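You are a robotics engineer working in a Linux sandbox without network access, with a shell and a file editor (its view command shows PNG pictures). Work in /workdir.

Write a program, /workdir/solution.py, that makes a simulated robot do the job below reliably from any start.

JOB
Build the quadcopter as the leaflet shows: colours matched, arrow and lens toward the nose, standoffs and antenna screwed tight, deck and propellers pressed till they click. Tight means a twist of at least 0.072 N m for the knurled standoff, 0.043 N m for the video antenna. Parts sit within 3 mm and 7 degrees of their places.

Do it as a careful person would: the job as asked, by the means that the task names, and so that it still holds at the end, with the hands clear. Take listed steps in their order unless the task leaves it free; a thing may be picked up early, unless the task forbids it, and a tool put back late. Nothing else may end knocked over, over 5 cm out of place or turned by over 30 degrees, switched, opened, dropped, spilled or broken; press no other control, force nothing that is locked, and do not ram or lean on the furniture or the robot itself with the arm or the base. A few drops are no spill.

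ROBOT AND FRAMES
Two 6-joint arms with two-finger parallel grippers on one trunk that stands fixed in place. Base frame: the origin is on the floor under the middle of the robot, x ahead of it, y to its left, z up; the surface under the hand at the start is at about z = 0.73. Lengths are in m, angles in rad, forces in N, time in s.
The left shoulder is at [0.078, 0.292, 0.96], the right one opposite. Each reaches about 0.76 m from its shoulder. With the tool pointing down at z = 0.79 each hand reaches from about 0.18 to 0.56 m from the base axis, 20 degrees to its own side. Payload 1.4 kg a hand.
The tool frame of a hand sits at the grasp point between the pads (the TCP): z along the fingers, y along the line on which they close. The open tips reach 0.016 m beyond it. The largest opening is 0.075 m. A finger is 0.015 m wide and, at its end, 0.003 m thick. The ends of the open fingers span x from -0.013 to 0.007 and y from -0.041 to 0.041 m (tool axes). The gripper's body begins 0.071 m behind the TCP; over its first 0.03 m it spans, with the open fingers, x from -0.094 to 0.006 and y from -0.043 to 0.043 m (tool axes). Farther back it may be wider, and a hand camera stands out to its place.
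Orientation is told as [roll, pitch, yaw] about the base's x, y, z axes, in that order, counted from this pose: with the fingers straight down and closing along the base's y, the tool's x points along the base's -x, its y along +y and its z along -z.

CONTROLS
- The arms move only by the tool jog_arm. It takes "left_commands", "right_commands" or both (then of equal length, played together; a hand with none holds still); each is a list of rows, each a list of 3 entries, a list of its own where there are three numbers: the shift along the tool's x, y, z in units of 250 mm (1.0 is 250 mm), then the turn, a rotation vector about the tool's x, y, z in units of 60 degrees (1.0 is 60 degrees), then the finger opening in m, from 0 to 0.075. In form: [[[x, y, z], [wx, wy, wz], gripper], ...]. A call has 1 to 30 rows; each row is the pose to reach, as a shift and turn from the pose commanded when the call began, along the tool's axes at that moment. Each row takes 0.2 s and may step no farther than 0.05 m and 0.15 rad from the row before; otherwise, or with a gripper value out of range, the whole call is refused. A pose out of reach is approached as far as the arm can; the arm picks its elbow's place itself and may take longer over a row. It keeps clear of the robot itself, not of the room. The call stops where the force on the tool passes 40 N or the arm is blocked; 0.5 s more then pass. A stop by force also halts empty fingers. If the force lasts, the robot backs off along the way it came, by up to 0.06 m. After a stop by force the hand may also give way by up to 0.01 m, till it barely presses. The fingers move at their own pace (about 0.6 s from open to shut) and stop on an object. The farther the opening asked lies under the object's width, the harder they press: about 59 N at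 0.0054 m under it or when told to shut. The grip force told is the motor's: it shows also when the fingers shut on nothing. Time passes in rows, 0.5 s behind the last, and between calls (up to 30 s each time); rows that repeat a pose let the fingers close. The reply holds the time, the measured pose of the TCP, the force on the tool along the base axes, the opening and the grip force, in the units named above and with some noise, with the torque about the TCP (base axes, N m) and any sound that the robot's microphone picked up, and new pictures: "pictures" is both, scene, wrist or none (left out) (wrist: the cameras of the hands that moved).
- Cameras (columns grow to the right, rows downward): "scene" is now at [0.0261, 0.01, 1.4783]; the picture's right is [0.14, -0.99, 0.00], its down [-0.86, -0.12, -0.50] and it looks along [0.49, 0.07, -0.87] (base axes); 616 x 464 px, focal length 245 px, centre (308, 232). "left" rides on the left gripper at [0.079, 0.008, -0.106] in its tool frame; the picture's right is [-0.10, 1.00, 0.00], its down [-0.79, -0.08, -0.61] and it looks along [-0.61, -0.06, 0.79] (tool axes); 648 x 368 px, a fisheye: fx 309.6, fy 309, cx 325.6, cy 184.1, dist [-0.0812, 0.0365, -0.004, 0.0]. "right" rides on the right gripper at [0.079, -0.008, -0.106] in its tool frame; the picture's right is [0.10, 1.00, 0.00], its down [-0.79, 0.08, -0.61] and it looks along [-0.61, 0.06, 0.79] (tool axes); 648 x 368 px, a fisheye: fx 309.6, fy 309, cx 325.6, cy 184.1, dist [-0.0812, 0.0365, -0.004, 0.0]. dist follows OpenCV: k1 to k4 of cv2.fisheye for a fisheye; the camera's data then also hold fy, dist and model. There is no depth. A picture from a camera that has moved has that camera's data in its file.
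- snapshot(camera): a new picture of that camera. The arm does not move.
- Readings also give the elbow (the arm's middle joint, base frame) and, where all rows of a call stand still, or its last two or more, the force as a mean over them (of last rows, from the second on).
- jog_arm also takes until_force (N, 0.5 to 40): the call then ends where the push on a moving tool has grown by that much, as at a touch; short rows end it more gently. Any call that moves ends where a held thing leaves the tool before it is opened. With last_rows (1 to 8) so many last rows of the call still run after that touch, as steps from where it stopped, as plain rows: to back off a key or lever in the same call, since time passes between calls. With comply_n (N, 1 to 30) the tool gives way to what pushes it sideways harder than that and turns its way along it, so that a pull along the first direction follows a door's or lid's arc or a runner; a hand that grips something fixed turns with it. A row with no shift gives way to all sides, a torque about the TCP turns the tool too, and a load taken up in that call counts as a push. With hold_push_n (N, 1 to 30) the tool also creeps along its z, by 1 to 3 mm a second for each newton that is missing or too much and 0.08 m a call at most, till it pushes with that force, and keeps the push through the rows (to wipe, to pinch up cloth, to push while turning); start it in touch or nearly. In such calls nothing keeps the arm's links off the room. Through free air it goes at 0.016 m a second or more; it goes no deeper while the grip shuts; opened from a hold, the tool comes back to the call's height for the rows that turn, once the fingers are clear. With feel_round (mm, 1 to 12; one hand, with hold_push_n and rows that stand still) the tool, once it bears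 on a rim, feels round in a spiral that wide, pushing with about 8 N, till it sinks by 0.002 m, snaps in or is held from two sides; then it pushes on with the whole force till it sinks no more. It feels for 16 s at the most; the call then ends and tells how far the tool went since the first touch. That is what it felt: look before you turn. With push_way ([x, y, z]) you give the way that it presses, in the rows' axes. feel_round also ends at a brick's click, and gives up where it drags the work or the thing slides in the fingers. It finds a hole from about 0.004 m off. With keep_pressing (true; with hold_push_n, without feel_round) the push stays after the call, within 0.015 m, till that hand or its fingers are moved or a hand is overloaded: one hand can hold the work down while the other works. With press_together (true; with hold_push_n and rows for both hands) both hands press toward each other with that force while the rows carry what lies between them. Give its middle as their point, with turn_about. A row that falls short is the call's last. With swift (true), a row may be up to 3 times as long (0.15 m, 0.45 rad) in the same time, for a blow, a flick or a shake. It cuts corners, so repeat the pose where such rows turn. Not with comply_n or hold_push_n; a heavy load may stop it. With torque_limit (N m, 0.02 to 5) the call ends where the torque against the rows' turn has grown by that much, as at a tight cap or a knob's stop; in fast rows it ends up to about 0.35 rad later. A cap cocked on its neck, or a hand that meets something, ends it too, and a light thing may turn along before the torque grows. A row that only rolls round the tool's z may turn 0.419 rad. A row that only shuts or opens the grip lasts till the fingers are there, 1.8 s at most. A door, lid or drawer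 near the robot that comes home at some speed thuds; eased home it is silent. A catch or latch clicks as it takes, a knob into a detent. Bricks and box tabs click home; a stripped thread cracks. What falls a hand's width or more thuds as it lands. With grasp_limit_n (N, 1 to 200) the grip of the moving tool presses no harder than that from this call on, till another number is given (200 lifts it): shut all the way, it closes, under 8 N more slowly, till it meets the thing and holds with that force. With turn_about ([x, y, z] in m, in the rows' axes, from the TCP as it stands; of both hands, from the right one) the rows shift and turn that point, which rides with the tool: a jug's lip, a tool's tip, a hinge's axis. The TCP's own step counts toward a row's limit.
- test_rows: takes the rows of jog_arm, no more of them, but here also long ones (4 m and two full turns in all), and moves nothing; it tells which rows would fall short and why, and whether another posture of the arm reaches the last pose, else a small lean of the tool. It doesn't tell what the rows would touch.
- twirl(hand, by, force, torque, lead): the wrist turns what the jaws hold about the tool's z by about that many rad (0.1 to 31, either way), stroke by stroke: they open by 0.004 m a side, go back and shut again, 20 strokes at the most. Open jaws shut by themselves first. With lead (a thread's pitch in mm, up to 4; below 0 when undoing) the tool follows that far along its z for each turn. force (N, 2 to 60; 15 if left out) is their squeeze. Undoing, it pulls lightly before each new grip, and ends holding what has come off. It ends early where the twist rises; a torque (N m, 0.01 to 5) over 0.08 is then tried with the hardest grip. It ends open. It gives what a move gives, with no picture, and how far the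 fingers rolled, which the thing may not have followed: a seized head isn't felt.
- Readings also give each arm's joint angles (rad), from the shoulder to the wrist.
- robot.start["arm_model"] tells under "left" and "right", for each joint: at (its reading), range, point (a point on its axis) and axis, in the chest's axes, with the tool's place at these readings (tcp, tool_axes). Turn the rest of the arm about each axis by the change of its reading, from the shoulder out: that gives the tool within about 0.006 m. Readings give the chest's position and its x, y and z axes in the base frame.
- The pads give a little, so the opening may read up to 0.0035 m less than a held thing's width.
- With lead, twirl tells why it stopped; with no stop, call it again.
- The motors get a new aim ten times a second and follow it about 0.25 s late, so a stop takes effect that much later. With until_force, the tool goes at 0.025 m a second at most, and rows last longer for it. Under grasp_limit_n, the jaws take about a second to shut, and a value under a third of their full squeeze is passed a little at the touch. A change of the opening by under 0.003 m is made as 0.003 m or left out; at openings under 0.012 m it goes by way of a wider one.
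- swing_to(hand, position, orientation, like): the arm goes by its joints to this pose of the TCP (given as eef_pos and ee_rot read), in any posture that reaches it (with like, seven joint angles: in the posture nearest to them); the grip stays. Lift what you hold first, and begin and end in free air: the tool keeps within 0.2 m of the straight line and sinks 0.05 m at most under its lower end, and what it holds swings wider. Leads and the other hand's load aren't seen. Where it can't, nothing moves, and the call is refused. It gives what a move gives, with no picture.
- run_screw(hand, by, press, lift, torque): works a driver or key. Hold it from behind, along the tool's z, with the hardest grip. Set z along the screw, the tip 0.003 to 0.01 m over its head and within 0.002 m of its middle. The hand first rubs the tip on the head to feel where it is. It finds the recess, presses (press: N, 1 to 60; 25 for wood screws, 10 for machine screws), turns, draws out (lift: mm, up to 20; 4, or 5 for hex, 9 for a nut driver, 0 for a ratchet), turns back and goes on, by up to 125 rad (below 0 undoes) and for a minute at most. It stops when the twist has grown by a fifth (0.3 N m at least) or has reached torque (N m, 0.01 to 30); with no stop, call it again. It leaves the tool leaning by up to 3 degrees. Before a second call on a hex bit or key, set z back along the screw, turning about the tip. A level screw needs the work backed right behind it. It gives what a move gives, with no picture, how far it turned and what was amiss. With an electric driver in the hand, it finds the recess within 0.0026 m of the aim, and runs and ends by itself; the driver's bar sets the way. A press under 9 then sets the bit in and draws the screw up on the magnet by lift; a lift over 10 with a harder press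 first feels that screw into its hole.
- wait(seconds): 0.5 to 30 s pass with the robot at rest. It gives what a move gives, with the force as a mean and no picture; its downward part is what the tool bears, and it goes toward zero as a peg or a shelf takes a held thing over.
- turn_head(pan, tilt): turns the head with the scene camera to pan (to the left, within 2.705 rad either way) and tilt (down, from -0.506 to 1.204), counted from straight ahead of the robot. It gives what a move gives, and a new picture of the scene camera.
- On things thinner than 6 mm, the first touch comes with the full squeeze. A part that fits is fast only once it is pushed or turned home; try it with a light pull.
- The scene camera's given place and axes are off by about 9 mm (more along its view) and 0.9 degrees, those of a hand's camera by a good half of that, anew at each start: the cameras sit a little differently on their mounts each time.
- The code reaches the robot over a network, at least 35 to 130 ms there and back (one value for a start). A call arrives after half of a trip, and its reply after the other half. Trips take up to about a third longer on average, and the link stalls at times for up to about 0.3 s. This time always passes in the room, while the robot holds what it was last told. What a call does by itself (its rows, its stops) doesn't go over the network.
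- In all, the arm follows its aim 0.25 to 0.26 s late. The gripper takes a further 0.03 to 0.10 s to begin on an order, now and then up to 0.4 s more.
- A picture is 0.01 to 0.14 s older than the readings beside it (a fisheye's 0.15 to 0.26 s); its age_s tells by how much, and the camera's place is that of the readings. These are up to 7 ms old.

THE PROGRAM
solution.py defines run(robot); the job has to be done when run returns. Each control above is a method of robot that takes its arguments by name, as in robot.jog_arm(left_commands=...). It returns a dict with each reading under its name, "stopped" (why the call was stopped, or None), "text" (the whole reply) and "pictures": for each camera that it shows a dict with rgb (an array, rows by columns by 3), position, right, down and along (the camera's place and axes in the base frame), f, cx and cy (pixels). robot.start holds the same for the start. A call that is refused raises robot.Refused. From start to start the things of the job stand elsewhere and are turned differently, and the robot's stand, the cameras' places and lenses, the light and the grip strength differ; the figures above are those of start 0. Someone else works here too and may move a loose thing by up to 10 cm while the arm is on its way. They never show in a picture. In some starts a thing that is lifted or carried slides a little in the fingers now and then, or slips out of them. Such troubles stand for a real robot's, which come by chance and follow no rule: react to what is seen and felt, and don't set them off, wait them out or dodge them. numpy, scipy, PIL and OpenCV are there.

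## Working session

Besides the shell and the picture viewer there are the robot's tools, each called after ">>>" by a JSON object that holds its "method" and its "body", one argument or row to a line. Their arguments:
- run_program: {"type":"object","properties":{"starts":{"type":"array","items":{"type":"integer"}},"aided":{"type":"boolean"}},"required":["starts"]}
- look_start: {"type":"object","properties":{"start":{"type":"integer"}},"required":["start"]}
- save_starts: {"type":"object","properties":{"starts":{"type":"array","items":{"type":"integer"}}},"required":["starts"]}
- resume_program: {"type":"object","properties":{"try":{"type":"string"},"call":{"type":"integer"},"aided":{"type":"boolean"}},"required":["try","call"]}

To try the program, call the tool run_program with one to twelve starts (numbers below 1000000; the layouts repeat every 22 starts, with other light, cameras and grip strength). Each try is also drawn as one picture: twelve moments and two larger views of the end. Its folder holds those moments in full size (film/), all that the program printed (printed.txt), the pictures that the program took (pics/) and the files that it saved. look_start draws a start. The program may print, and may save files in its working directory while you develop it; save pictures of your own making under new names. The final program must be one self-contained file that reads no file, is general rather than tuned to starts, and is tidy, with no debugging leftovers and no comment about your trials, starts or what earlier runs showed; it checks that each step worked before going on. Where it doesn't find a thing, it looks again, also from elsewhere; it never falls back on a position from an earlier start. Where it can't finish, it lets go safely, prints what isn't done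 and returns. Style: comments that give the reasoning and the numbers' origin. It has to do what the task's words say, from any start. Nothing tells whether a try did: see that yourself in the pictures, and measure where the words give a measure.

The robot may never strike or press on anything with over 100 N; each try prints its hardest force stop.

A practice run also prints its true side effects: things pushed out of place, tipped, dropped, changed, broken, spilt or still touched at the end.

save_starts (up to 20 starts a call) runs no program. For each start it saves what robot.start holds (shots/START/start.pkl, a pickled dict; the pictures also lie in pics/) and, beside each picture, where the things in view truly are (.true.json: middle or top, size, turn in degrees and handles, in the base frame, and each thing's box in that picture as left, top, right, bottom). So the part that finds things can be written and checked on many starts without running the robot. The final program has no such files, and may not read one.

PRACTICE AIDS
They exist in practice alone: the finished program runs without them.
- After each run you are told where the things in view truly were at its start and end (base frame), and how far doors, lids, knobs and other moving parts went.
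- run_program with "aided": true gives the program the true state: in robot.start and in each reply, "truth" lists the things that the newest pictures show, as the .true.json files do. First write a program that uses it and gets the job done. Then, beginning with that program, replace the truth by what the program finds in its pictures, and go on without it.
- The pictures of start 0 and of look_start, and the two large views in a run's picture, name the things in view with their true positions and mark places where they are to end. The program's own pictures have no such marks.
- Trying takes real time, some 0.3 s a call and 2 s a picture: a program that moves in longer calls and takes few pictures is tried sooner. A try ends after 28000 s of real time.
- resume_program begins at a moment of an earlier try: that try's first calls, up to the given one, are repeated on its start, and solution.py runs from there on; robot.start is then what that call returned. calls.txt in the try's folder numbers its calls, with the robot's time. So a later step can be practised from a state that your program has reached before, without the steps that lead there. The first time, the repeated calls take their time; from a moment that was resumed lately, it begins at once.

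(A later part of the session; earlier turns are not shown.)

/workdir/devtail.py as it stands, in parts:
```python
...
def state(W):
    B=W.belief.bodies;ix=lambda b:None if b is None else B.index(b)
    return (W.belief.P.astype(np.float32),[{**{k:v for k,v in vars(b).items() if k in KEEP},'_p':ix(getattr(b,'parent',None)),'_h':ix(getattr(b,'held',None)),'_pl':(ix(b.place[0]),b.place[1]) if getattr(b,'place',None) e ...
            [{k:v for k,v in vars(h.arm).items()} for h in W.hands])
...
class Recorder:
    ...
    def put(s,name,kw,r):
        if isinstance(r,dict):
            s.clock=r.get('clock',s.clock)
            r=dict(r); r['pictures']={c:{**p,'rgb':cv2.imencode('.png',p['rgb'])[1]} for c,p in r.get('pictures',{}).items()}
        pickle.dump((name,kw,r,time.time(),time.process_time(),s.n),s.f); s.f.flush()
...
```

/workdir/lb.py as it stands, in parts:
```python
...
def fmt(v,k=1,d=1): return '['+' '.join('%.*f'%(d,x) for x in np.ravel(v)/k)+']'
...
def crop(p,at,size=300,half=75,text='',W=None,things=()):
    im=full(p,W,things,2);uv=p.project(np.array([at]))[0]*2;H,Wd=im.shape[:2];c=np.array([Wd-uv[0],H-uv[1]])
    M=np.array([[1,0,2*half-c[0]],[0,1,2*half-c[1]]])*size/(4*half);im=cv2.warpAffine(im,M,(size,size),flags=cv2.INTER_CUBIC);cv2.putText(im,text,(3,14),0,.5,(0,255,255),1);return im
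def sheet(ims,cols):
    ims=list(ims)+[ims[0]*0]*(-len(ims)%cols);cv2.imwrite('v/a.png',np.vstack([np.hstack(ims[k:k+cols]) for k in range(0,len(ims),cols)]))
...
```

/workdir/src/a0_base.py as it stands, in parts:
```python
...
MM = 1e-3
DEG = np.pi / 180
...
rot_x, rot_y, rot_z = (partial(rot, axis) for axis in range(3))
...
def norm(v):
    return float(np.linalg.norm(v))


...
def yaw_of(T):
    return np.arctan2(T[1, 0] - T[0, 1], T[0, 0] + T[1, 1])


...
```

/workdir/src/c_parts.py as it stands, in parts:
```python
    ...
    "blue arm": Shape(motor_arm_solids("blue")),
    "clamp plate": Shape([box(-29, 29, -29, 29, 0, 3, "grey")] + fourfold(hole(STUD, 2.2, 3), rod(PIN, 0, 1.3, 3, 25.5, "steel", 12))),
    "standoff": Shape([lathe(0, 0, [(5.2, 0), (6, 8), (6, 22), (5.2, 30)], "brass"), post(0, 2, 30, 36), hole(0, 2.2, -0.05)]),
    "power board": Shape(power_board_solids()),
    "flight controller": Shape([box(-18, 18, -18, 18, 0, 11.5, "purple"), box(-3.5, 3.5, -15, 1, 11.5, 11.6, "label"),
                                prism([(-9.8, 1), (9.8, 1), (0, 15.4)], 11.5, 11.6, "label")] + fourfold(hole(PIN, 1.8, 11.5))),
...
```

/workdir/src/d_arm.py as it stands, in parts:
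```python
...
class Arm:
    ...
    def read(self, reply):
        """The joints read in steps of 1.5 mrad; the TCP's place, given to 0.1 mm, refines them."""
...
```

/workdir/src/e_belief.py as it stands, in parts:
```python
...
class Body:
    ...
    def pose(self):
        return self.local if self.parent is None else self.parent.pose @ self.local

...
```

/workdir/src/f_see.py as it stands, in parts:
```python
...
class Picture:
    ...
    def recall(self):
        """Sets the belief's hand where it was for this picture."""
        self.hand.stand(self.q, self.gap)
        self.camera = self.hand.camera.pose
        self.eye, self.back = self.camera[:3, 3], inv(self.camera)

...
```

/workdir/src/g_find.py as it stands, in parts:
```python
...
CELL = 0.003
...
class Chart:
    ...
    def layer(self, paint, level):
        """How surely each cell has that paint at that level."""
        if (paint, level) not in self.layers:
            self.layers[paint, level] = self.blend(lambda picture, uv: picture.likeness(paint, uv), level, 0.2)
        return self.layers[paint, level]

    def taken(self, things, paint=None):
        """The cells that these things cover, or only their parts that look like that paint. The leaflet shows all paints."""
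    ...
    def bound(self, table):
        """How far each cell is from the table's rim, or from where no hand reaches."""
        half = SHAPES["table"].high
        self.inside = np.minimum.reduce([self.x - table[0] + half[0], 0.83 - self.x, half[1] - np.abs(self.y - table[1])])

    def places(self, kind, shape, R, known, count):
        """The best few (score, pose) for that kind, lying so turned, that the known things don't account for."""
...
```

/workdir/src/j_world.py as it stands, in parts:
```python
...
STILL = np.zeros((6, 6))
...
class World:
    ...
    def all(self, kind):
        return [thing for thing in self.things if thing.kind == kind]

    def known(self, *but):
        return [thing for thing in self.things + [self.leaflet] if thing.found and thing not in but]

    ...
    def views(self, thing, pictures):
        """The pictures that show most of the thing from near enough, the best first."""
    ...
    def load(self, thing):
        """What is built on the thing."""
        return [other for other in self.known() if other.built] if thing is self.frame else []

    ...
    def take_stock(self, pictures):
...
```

```bash
cd /workdir && cat > e2.py <<'EOF'
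exec(open('lb.py').read())
import time
W,pics=load(148,'026');t0=time.time();W.take_stock(pics);print('cpu',time.time()-t0)
pickle.dump(state(W),open('v/w148.pkl','wb'))
t=W.all('clamp plate')[0];print(t.found,[fmt(h,MM,0) for h in t.hints]);fc=W.all('flight controller')[0];print(fmt(fc.middle,MM,0),fc.quality)
chart=Chart(pics);chart.bound(W.table);known=W.known(t)
for sc,T in chart.places(t.kind,t.shape,np.eye(3),known,12): print('%.2f'%sc,fmt(T[:3,3],MM,0),'%.0f'%(yaw_of(T)/DEG))
at=np.array([.256,-.396,.75]);t.put(None,pose(rot_z(-32*DEG),(.256,-.396,.735)),STILL)
V=W.views(t,pics);ims=[]
for p in V[:4]:
    p.recall();ims.append(crop(p,at,320,60,'%.2f'%norm(p.eye-at)))
i,j=int((.256-.08)/CELL),int((-.396+.72)/CELL);main=t.shape.paint[0]
for lay in (chart.layer(main,0),chart.layer(main,1),chart.layer(0,0),chart.taken(known,main)*1.):
    ims.append(cv2.resize(np.dstack([(255*lay[i-30:i+30,j-30:j+30][::-1,::-1]).clip(0,255).astype(np.uint8)]*3),(320,320),interpolation=cv2.INTER_NEAREST))
sheet(ims,4);print(chart.inside[i,j],W.table)
EOF
./py e2.py; cat src/aa_paint.py; grep -n "def likeness" -B2 -A28 src/f_see.py; grep -n '"clamp plate"' src/c_parts.py
```

```text
cpu 14.597155332565308
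False ['[266 -393 743]', '[284 -384 743]']
[291 -367 736] 0.6946658416966219
0.45 [266 -393 730] 20
0.40 [362 345 730] 27
0.40 [341 543 730] 20
0.40 [320 168 730] 7
0.38 [266 -372 730] 7
0.35 [269 255 730] 73
0.34 [371 540 730] 47
0.34 [251 -405 730] 7
0.33 [269 543 730] 27
0.33 [647 270 730] 13
0.33 [710 543 730] 47
0.32 [473 543 730] 40
0.06899997591972351 [0.54 0.03 0.73]


# ---------------------------------------------------------------------------
# Colours relative to the table's: log brightness of upper and of side faces and
# its spread; hue as red - green and green - blue, and its spread along and across.
# ---------------------------------------------------------------------------

PAINTS = {
    "table": (0.05, -0.25, 0.10, 0.000, 0.000, 0.020, 0.020),
    "black": (-0.86, -1.06, 0.21, -0.020, -0.090, 0.045, 0.030),
    "orange": (-0.35, -0.66, 0.22, 0.470, 0.280, 0.130, 0.035),
    "red": (-0.47, -0.80, 0.22, 0.660, -0.005, 0.180, 0.035),
    "blue": (-0.33, -0.67, 0.20, -0.220, -0.590, 0.140, 0.030),
    "steel": (-0.05, -0.30, 0.35, -0.020, -0.090, 0.070, 0.090),
    "brass": (-0.20, -0.40, 0.22, 0.170, 0.420, 0.090, 0.020),
    "grey": (-0.02, -0.25, 0.11, -0.050, -0.116, 0.022, 0.012),
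    "green": (-0.62, -0.75, 0.18, -0.360, 0.200, 0.110, 0.050),
    "purple": (-0.29, -0.60, 0.17, 0.105, -0.560, 0.140, 0.022),
    "white": (0.36, -0.10, 0.13, -0.032, -0.078, 0.020, 0.012),
    "yellow": (-0.10, -0.35, 0.18, 0.150, 0.550, 0.100, 0.020),
    "teal": (-0.29, -0.45, 0.18, -0.460, 0.035, 0.110, 0.030),
    "hole": (-1.00, -1.50, 0.30, -0.010, -0.030, 0.050, 0.035),
    "finger": (-0.85, -1.05, 0.28, -0.025, -0.070, 0.040, 0.020),
    "slate": (-0.50, -0.74, 0.22, -0.050, 0.010, 0.060, 0.050),
    "chip": (-0.98, -1.00, 0.20, -0.250, 0.090, 0.120, 0.040),
    "pad": (-0.30, -0.40, 0.18, -0.010, 0.310, 0.070, 0.080),
    "pack": (-0.52, -0.88, 0.14, -0.023, -0.065, 0.036, 0.016),
    "print": (0.32, 0.05, 0.18, -0.026, -0.048, 0.022, 0.012),
    "label": (0.48, 0.20, 0.16, -0.034, -0.125, 0.050, 0.025),
}
PAINT_NO = {name: i for i, name in enumerate(PAINTS)}
116-        return (1 + (light ** 2 + off[..., 0] ** 2 + off[..., 1] ** 2) / 8) ** -5.5 / ((sd + abs(top - side) / 2.5) * along * across)
117-
118:    def likeness(self, paint, uv):
119-        """How surely these pixels have that paint rather than the table's or some other, from 0 to 1."""
120-        if paint not in self.masks:
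121-            odds, rivals = self.density(paint), 2 * self.bare_odds * bool(paint) + 6
122-            if paint == PAINT_NO["grey"]:  # it has nearly the hue of the white things that it may lie on
123-                rivals += self.density(PAINT_NO["white"])
124-            self.masks[paint] = np.rint(255 * odds / (odds + rivals)).astype(np.uint8)
125-        return sample(self.masks[paint], uv) * np.float32(1 / 255)
126-
127-
128-def tone(paint, normal):
129-    """The colour expected of a face at an edge, and its spread. Things shade the table beside them, and the hand shades them."""
130-    top, side, sd, a, b, along, across = TONES[paint].T
131-    level = np.exp(np.where(paint == 0, -0.15, side + (top - side) * np.clip(normal[:, 2], 0, 1)))
132-    sd = np.where(paint == 0, 0.3, np.hypot(sd, 0.2))
133-    return np.c_[level - 0.05, a * (level + 0.2), b * (level + 0.2)], np.c_[sd * level, along * (level + 0.2), along * (level + 0.2)]
134-
135-
136-def clearness(step):
137-    """How well a step in colour of that size stands out from the grain."""
138-    return step ** 2 / (step ** 2 + 0.09 ** 2)
139-
140-
141-class Outline:
142-    """The edges of some pieces that a picture should show, as points about 3 px apart."""
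143-
144-    def __init__(self, picture, pieces, others, apart=3.0):
145-        f = picture.lens.f[0]
146-        points, normals = [], []
86:    "clamp plate": Shape([box(-29, 29, -29, 29, 0, 3, "grey")] + fourfold(hole(STUD, 2.2, 3), rod(PIN, 0, 1.3, 3, 25.5, "steel", 12))),
108:         "stand": 1, "bar": 1, "rack": 1, "clamp plate": 1, "nose camera": 1}
112:SYMMETRY = {"clamp plate": 4, "power board": 2, "receiver": 2, "battery": 2, "deck": 2, "red propeller": 2,
121:    "clamp plate": ("frame", [pose(None, (0, 0, 20.7 * MM))], 10.1),
123:    "power board": ("clamp plate", [pose(None, (0, 0, 3 * MM))], 22.5),
124:    "flight controller": ("clamp plate", [pose(None, (0, 0, 11.8 * MM))], 13.7),
```

View /workdir/v/a.png

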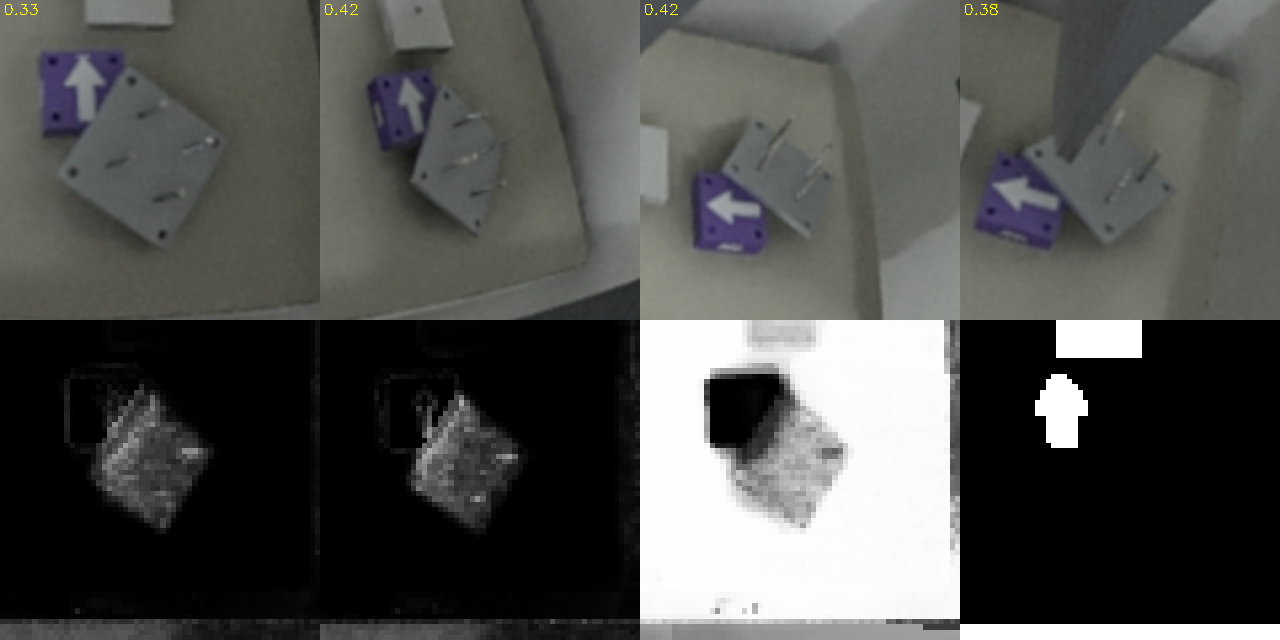

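```bash
cd /workdir; ls; wc -l src/*; cat src/j_world.py
```

```text
__pycache__
armplay.py
body.py
boot.py
crop.py
dev.py
devtail.py
e1.py
e2.py
ed.py
ex.py
ex1.py
ex2.py
ex3.py
ex4.py
ex5.py
ex_screw.py
exq.py
exr.py
fing.py
fitp.py
geo.py
grid.py
hops.py
kerr.py
kin0.py
kt.py
kt2.py
kt3.py
kt4.py
lag.py
lb.py
learn.py
learn2.py
lg
lib0.py
lq
lst.py
meas.py
mk
mk_src
mo.py
mock.py
mont.py
o1.txt
o2.txt
pics
py
rd.py
rec.py
reg.py
routes.py
runs
sc
shots
sites.py
solution.py
src
src_bak1
src_bak10
src_bak11
src_bak2
src_bak3
src_bak4
src_bak5
src_bak6
src_bak7
src_bak8
src_bak9
start0
t.py
t2.py
t3.py
t4.py
t5.py
t6.py
t7.py
t8.py
t9.py
tm.py
v
   104 src/a0_base.py
    31 src/aa_paint.py
   100 src/b_solid.py
   136 src/c_parts.py
   166 src/d_arm.py
   185 src/e_belief.py
   273 src/f_see.py
   153 src/g_find.py
   136 src/h_ground.py
   102 src/i_grips.py
   315 src/j_world.py
   303 src/k_plan.py
   218 src/l_drive.py
   292 src/m_handle.py
   381 src/n_build.py
  2895 total


# ---------------------------------------------------------------------------
# What is known of the hands and the things.
# ---------------------------------------------------------------------------

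STILL = np.zeros((6, 6))


def evidence(S, information, pull):
    """The log likelihood of a measurement of errors with the covariance S."""
    A = np.eye(6) + S @ information
    return (pull @ np.linalg.solve(A, S @ pull) - np.linalg.slogdet(A)[1]) / 2


def spins(kind):
    """The turns about its z that leave a thing the same."""
    return rot_z(np.linspace(0, 2 * np.pi, SYMMETRY.get(kind, 1), endpoint=False))


class World:
    def __init__(self, arms):
        self.belief = Belief()
        self.hands = [Hand(self.belief, arm) for arm in arms]
        self.things = [Thing(self.belief, kind) for kind, count in KINDS.items() for _ in range(count)]
        self.frame, self.leaflet = self.all("frame")[0], Thing(self.belief, "leaflet")
        self.table = self.site = None

    def all(self, kind):
        return [thing for thing in self.things if thing.kind == kind]

    def known(self, *but):
        return [thing for thing in self.things + [self.leaflet] if thing.found and thing not in but]

    def loose(self):
        """The parts that still lie about."""
        return [thing for thing in self.known(self.frame) if thing.kind not in FIXED and not thing.built]

    def other(self, hand):
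        return self.hands[hand is self.hands[0]]

    def ground(self, *but):
        half = SHAPES["table"].high[:2] + (0.1, 0.15)
        ground = Ground([piece for thing in self.known(*but) for piece in thing.pieces()], self.table[:2] - half, self.table[:2] + half)
        ground.wall_in(self.table)
        return ground

    def fit(self, body, picture, pieces, others, slack, maybe=STILL, least=GOOD):
        """Fits the pieces, which move with the body, and takes the result in if it is good.
        maybe: how far the body would have gone if something has moved it."""
        T = body.pose
        H = body.motion(T[:3, 3]) - picture.hand.camera.motion(T[:3, 3])
        S = H @ self.belief.P @ H.T
        fit = Fit(picture, pieces, others, T, S + slack + maybe)
        if fit.quality > least:
            # Shapes and lenses aren't exact, however many edge points there are. The outline's size
            # is only true to half a pixel, which for a small thing leaves its distance and its tilt open.
            sight, off = fit.edges.points.mean(axis=0) - picture.eye, 0.5 / norm(fit.edges.uv.std(axis=0))
            floor = spread(0.1, 0.1, *[max(0.25, 0.7 * off / DEG)] * 2)
            floor[:3, :3] += np.outer(sight, sight) * max(0.004, off) ** 2
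            middle = lever(T[:3, 3] - fit.edges.points.mean(axis=0))
            floor = middle @ floor @ middle.T
            less = np.linalg.inv(np.eye(6) + fit.information @ floor)
            measured = less @ fit.information, less @ fit.pull
            fit.shifted = evidence(S + maybe, *measured) > evidence(S, *measured) + 1.5
            if fit.shifted:
                body.loosen(maybe)
            self.belief.update(H, *measured)
        return fit

    def observe_fingers(self, picture):
        picture.recall()
        hand = picture.hand
        others = [piece for thing in self.known() if norm(thing.middle - hand.pose[:3, 3]) < 0.12 for piece in thing.pieces()]
        return self.fit(hand, picture, hand.pieces()[:2], hand.pieces()[2:] + others, spread(0.5, 0.5, 0.1, 0.1))

    def find_fingers(self, hand, pictures):
        """A camera may sit 20 mm off along its view, and a fit that starts 10 mm off holds on to one finger only."""
        before, tries = self.belief.save(), []
        for along in np.arange(-21, 22, 7) * MM:
            self.belief.restore(before)
            hand.camera.local = hand.camera.local @ pose(None, (0, 0, along))
            tries.append((sum(self.observe_fingers(picture).quality for picture in pictures) - abs(along), self.belief.save()))
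        self.belief.restore(max(tries, key=lambda entry: entry[0])[1])

    def observe(self, thing, picture, maybe=STILL, least=GOOD):
        """The frame is fitted along with what is built on it, save the arms and propellers, which have play."""
        picture.recall()
        along = [other for other in self.load(thing) if not other.kind.startswith(("red", "blue"))]
        near = [other for other in self.known(thing, *along)
                if norm(other.middle - thing.middle) < other.shape.radius + thing.shape.radius + 0.06]
        others = [piece for body in near + [picture.hand] for piece in body.pieces()] + picture.beside
        pieces = [piece for body in [thing] + along for piece in body.pieces()]
        return self.fit(thing, picture, pieces, others, spread(0.5, 0.5, 0.3, 0.3), maybe, least)

    def follow(self, thing, picture, maybe):
        """How well the thing is seen about where it is believed to be, or a few times as far from there as maybe;
        0 if it isn't. Close to the expected place a poorer fit will do."""
        before = self.belief.save()
        quality = self.observe(thing, picture, maybe, FAIR).quality
        if quality < GOOD + 0.05:
            near = self.belief.save()
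            self.belief.restore(before)
            farther = self.observe(thing, picture, 12 * maybe).quality
            if farther > max(quality + 0.04, GOOD):
                return farther
            self.belief.restore(near)
        return quality * (quality > FAIR)

    def views(self, thing, pictures):
        """The pictures that show most of the thing from near enough, the best first."""
        points = apply(thing.pose, thing.shape.points[thing.shape.rank < 40 / len(thing.shape.rank)])
        worth = []
        for picture in pictures:
            picture.recall()
            uv = picture.project(points[None])
            share = (picture.lens.shows(uv) * sample(picture.free(), uv, cv2.INTER_NEAREST)).mean()
            distance = norm(picture.eye - thing.middle)
            worth.append(share / distance ** 2 if share > 0.45 and distance < 0.55 + thing.shape.radius else 0)
        return [pictures[i] for i in np.argsort(worth)[::-1] if worth[i]]

    def appraise(self, thing, T, covariance, pictures):
        """Tries the thing at T, and tells how well the best of these pictures bear that out."""
        thing.put(thing.parent, T, covariance)
        views = self.views(thing, pictures)[:3] if len(pictures) > 1 else pictures
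        qualities = sorted(self.observe(thing, picture).quality for picture in views)[-2:]
        return np.mean(qualities) if qualities else 0.0

    def choose(self, thing, poses, covariance, pictures, sure=1.0, least=GOOD):
        """Puts the thing at the one of these poses that the pictures show best, if any is good."""
        before, best, quality = self.belief.save(), None, least
        for T in poses:
            self.belief.restore(before)
            appraised = self.appraise(thing, T, covariance, pictures)
            if appraised > quality:
                best, quality = self.belief.save(), appraised
            if quality > sure:
                break
        self.belief.restore(best or before)
        return quality if best else 0.0

    def load(self, thing):
        """What is built on the thing."""
        return [other for other in self.known() if other.built] if thing is self.frame else []

    def whole(self, thing):
        """The thing's shape with all that is built on it."""
        parts = [(other.shape, inv(thing.pose) @ other.pose) for other in self.load(thing)]
        solids = [turned(solid, T[:3, :3], T[:3, 3] / MM) for shape, T in parts for solid in shape.solids]
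        return Shape(thing.shape.solids + solids, 8) if solids else thing.shape

    def search(self, thing, chart, turns, least, count=8):
        """Looks all over the chart for the thing, lying in one of the given ways. The best places are kept as hints."""
        pictures, known, shape = [view[0] for view in chart.views], self.known(thing, *self.load(thing)), self.whole(thing)
        places = sorted((place for R in turns for place in chart.places(thing.kind, shape, R, known, count)), key=lambda place: -place[0])
        poses = [T for score, T in places[:count] if score > places[0][0] - 0.2]
        thing.attach(None)
        several, before, ranked = len(pictures) > 1, self.belief.save(), []
        covariance = spread(3, 3, 3, max(4, 0.2 / thing.shape.radius)) if several else spread(20, 0.5, 0.7, 6)
        if thing.kind in FIXED:
            covariance = spread(5, 0.7, 0.1, 3)
        for T in poses:
            ranked.append((self.appraise(thing, self.onto_others(thing, T, known), covariance, pictures) - self.doubt(thing), thing.pose))
            self.belief.restore(before)
            if ranked[-1][0] > SURE + 0.04:
                break
        ranked.sort(key=lambda entry: -entry[0])
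        best, quality, merit = None, 0.0, 0.0
        for appraised, T in ranked[:3 if least < SURE and several else 1]:
            for variants in (self.turns_of, self.leans_of)[:1 + (several and thing.kind not in FIXED)]:
                if appraised > 0.3 and quality <= SURE and (variants == self.turns_of or appraised < SURE):
                    self.belief.restore(before)
                    appraised = self.choose(thing, [T] + variants(thing, T), covariance, pictures, 1.0, 0.3)
                    T = thing.pose
            if appraised > max(least, merit + self.doubt(thing)) and quality <= SURE:
                best, quality, merit = self.belief.save(), appraised, appraised - self.doubt(thing)
        self.belief.restore(best or before)
        thing.hints = [apply(T, thing.shape.middle) for _, T in ranked[:2]]
        if best:
            thing.quality, thing.found, thing.stud = quality, True, 0.0
            if thing.kind == "standoff":
                self.tell_ends(thing, self.views(thing, pictures)[:5])
        return thing.found

    def doubt(self, thing):
        """What counts against the thing's present place: a look-alike may lie where it was missed before,
        and where another of its kind is known, it is that one."""
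        twins = [other for other in self.known(thing) if other.kind == thing.kind and norm(other.middle - thing.middle) < 0.015]
        return len(twins) + 0.08 * any(norm(thing.middle - at) < 0.012 for at in thing.missed)

    def onto_others(self, thing, T, others):
        """The pose on the table, raised onto what is known to lie there."""
        x, y, _ = apply(T, thing.shape.points[thing.shape.rank < 60 / len(thing.shape.rank)]).T
        near = [other for other in others if norm(other.middle - T[:3, 3]) < other.shape.radius + 2 * thing.shape.radius]
        tops = np.max([TABLE + 0 * x] + [heights(other.shape, other.pose, x, y)[0] for other in near], axis=0)
        return T if thing.kind in FIXED or thing is self.frame else raised(T, np.percentile(tops, 60) - TABLE)

    def turns_of(self, thing, T):
        n, centre = TURNS.get(thing.kind, 1), pose(None, apply(T, thing.shape.middle))
        angles = np.arange(1, n) * 2 * np.pi / n / SYMMETRY.get(thing.kind, 1)
        return [centre @ pose(rot_z(a)) @ inv(centre) @ T for a in angles]

    def leans_of(self, thing, T):
        """Poses with one side, or all of it, up on something about 10 mm high, and poses rolled about its x."""
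        lean, middle = 0.008 / thing.shape.radius, apply(T, thing.shape.middle)
        turns = [rot_of(lean * np.array([np.cos(a), np.sin(a), 0])) @ T[:3, :3] for a in np.arange(6) * np.pi / 3]
        turns += [T[:3, :3] @ rot_x(a * DEG) for a in (-36, -18, 18, 36) if thing.kind.endswith(("arm", "propeller"))]
        return [raised(T, 0.009)] + [shifted(resting(thing.shape, R), (*middle[:2], TABLE)) for R in turns]

    def tell_ends(self, standoff, pictures):
        """Turns a standoff end for end if its stud is at the other one. The steel has nearly the table's colour, but
        from the side it is a ridge, and on the end face it is brighter than the brass, where the bore is darker."""
        middle, axis = apply(standoff.pose, (0, 0, 0.015)), standoff.pose[:3, 2]
        for picture in pictures:
            picture.recall()
            sight = middle - picture.eye
            for way in (1, -1):
                along, across = way * np.array([15, 17, 18, 19, 20]) * MM, np.array([-1, 0, 1, -4.3, -3.5, 3.5, 4.3]) * MM
                points = middle + along[:, None, None] * axis + across[:, None] * unit(np.cross(axis, sight))
                colour = sample(picture.colour, picture.project(points))
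                ridge, facing = colour[:, :3].mean(axis=1) - colour[:, 3:].mean(axis=1), -way * axis @ unit(sight)
                signs = (np.clip(facing / 0.4, 0, 1) * ridge[0, 0]
                         + max(1 - abs(facing) / 0.5, 0) * (np.abs(ridge[1:, 0]) - 2 * ridge[1:, 2]).mean())
                standoff.stud += way * np.clip(signs, -0.3, 0.3) * 0.3 / norm(sight)
        if standoff.stud < 0:
            standoff.stud *= -1
            standoff.local = standoff.local @ pose(rot_y(np.pi), (0, 0, 0.03))

    def overlapping(self, thing):
        """The other things that are over or under this one."""
        x, y, _ = apply(thing.pose, thing.shape.points[thing.shape.rank < 150 / len(thing.shape.rank)]).T
        return [other for other in self.known(thing, *self.load(thing)) if norm(other.middle - thing.middle) < other.shape.radius + thing.shape.radius
                and (heights(other.shape, other.pose, x, y)[0] > 0).any()]

    def bottom(self, thing):
        """The height of the thing's underside beneath its middle."""
        return TABLE - self.unrest(thing)[0]

    def unrest(self, thing):
        """How far the thing would have to rise and tip to rest on the bare table."""
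        T = thing.pose
        downs = np.vstack([spins(thing.kind) @ -R[2] for R in rests(thing.kind)])
        down = downs[np.argmin(downs @ T[2, :3])]
        height = ((thing.shape.corners - thing.shape.middle) @ down).max()
        return np.r_[TABLE + height - thing.middle[2], vector_of(swing(T[:3, :3] @ down, -UP))[:2]]

    def propped(self, thing):
        """Whether a loose thing seems to lie on something that isn't known."""
        return thing.kind not in FIXED and not thing.built and self.bottom(thing) > TABLE + 0.003 and not self.overlapping(thing)

    def lay(self, thing):
        """A thing that seems to rest on the bare table in one of its stable ways does so exactly."""
        miss = self.unrest(thing)
        H, noise = thing.motion(thing.middle)[2:5], np.diag(np.array([0.3 * MM, 0.3 * DEG, 0.3 * DEG]) ** 2)
        if miss @ np.linalg.solve(H @ self.belief.P @ H.T + 9 * noise, miss) < 20 and not self.overlapping(thing):
            self.belief.update(H, np.linalg.inv(noise), np.linalg.solve(noise, miss))

    def calibrate(self, pictures):
        """Sets the hands' errors by things that are easy to tell and lie flat, found in single pictures."""
        for hand in self.hands:
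            own, cells = [picture for picture in pictures if picture.hand is hand], []
            for picture in own:
                picture.recall()
                cells.append(picture.small[picture.bare(0.33, 0.62, 0.42)])
            cells = np.vstack(cells)
            hand.white = np.median(cells / cells.mean(axis=1, keepdims=True), axis=0).astype(np.float32)
            self.find_fingers(hand, [picture.develop() for picture in own[:2]])
        for picture in pictures:
            self.observe_fingers(picture.develop())
            chart, seen = None, 0
            for thing in sorted(self.things, key=lambda thing: not thing.found):
                if thing.found:
                    seen += bool(self.views(thing, [picture])) and self.observe(thing, picture).quality > GOOD
                elif thing.kind in LANDMARKS and seen < 3:
                    chart = chart or Chart([picture], picture.eye[:2] - (0.15, 0.33), picture.eye[:2] + (0.4, 0.33))
                    seen += self.search(thing, chart, rests(thing.kind)[:1], GOOD + 0.04, 1)

    def take_stock(self, pictures):
        self.calibrate(pictures)
        chart = Chart(pictures)
        self.table = chart.table()
        chart.bound(self.table)
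        for thing in self.things:
            thing.found, thing.quality = False, 0.0
        self.leaflet.put(None, find_leaflet(pictures), STILL)
        self.leaflet.found = True
        self.gather(self.things, chart)

    def gather(self, things, chart):
        """Looks for these things. Sure finds come first, so that no poorer look-alike takes their places.
        One that was seen before may have fallen and lie in any way."""
        for least in (SURE, GOOD + 0.04):
            for thing in things:
                ways = rests(thing.kind)
                usual, fallen = [ways[thing.kind == "standoff"]], thing.quality and thing is not self.frame
                if not thing.found and (least == SURE or not fallen):
                    self.search(thing, chart, usual, least)
                if not thing.found and fallen:
                    self.search(thing, chart, ways, least, 12)
        for thing in things:
            if thing.found:
                self.lay(thing)

    def review(self, pictures, chart):
        """Checks the loose things that the pictures show, and looks for all that are missing."""
        chart.bound(self.table)
        doubted = []
        for thing in self.known():
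            views = self.views(thing, pictures)[:3] if thing.kind not in FIXED and not thing.built else []
            if len(views) > 1 and not sum(self.follow(thing, picture, NUDGED) for picture in views):
                thing.found = False
                doubted.append(thing)
        self.gather([thing for thing in self.things if not thing.found and thing.kind not in FIXED], chart)
        for thing in doubted:  # what isn't seen anywhere else may just be hidden
            thing.found = True
```

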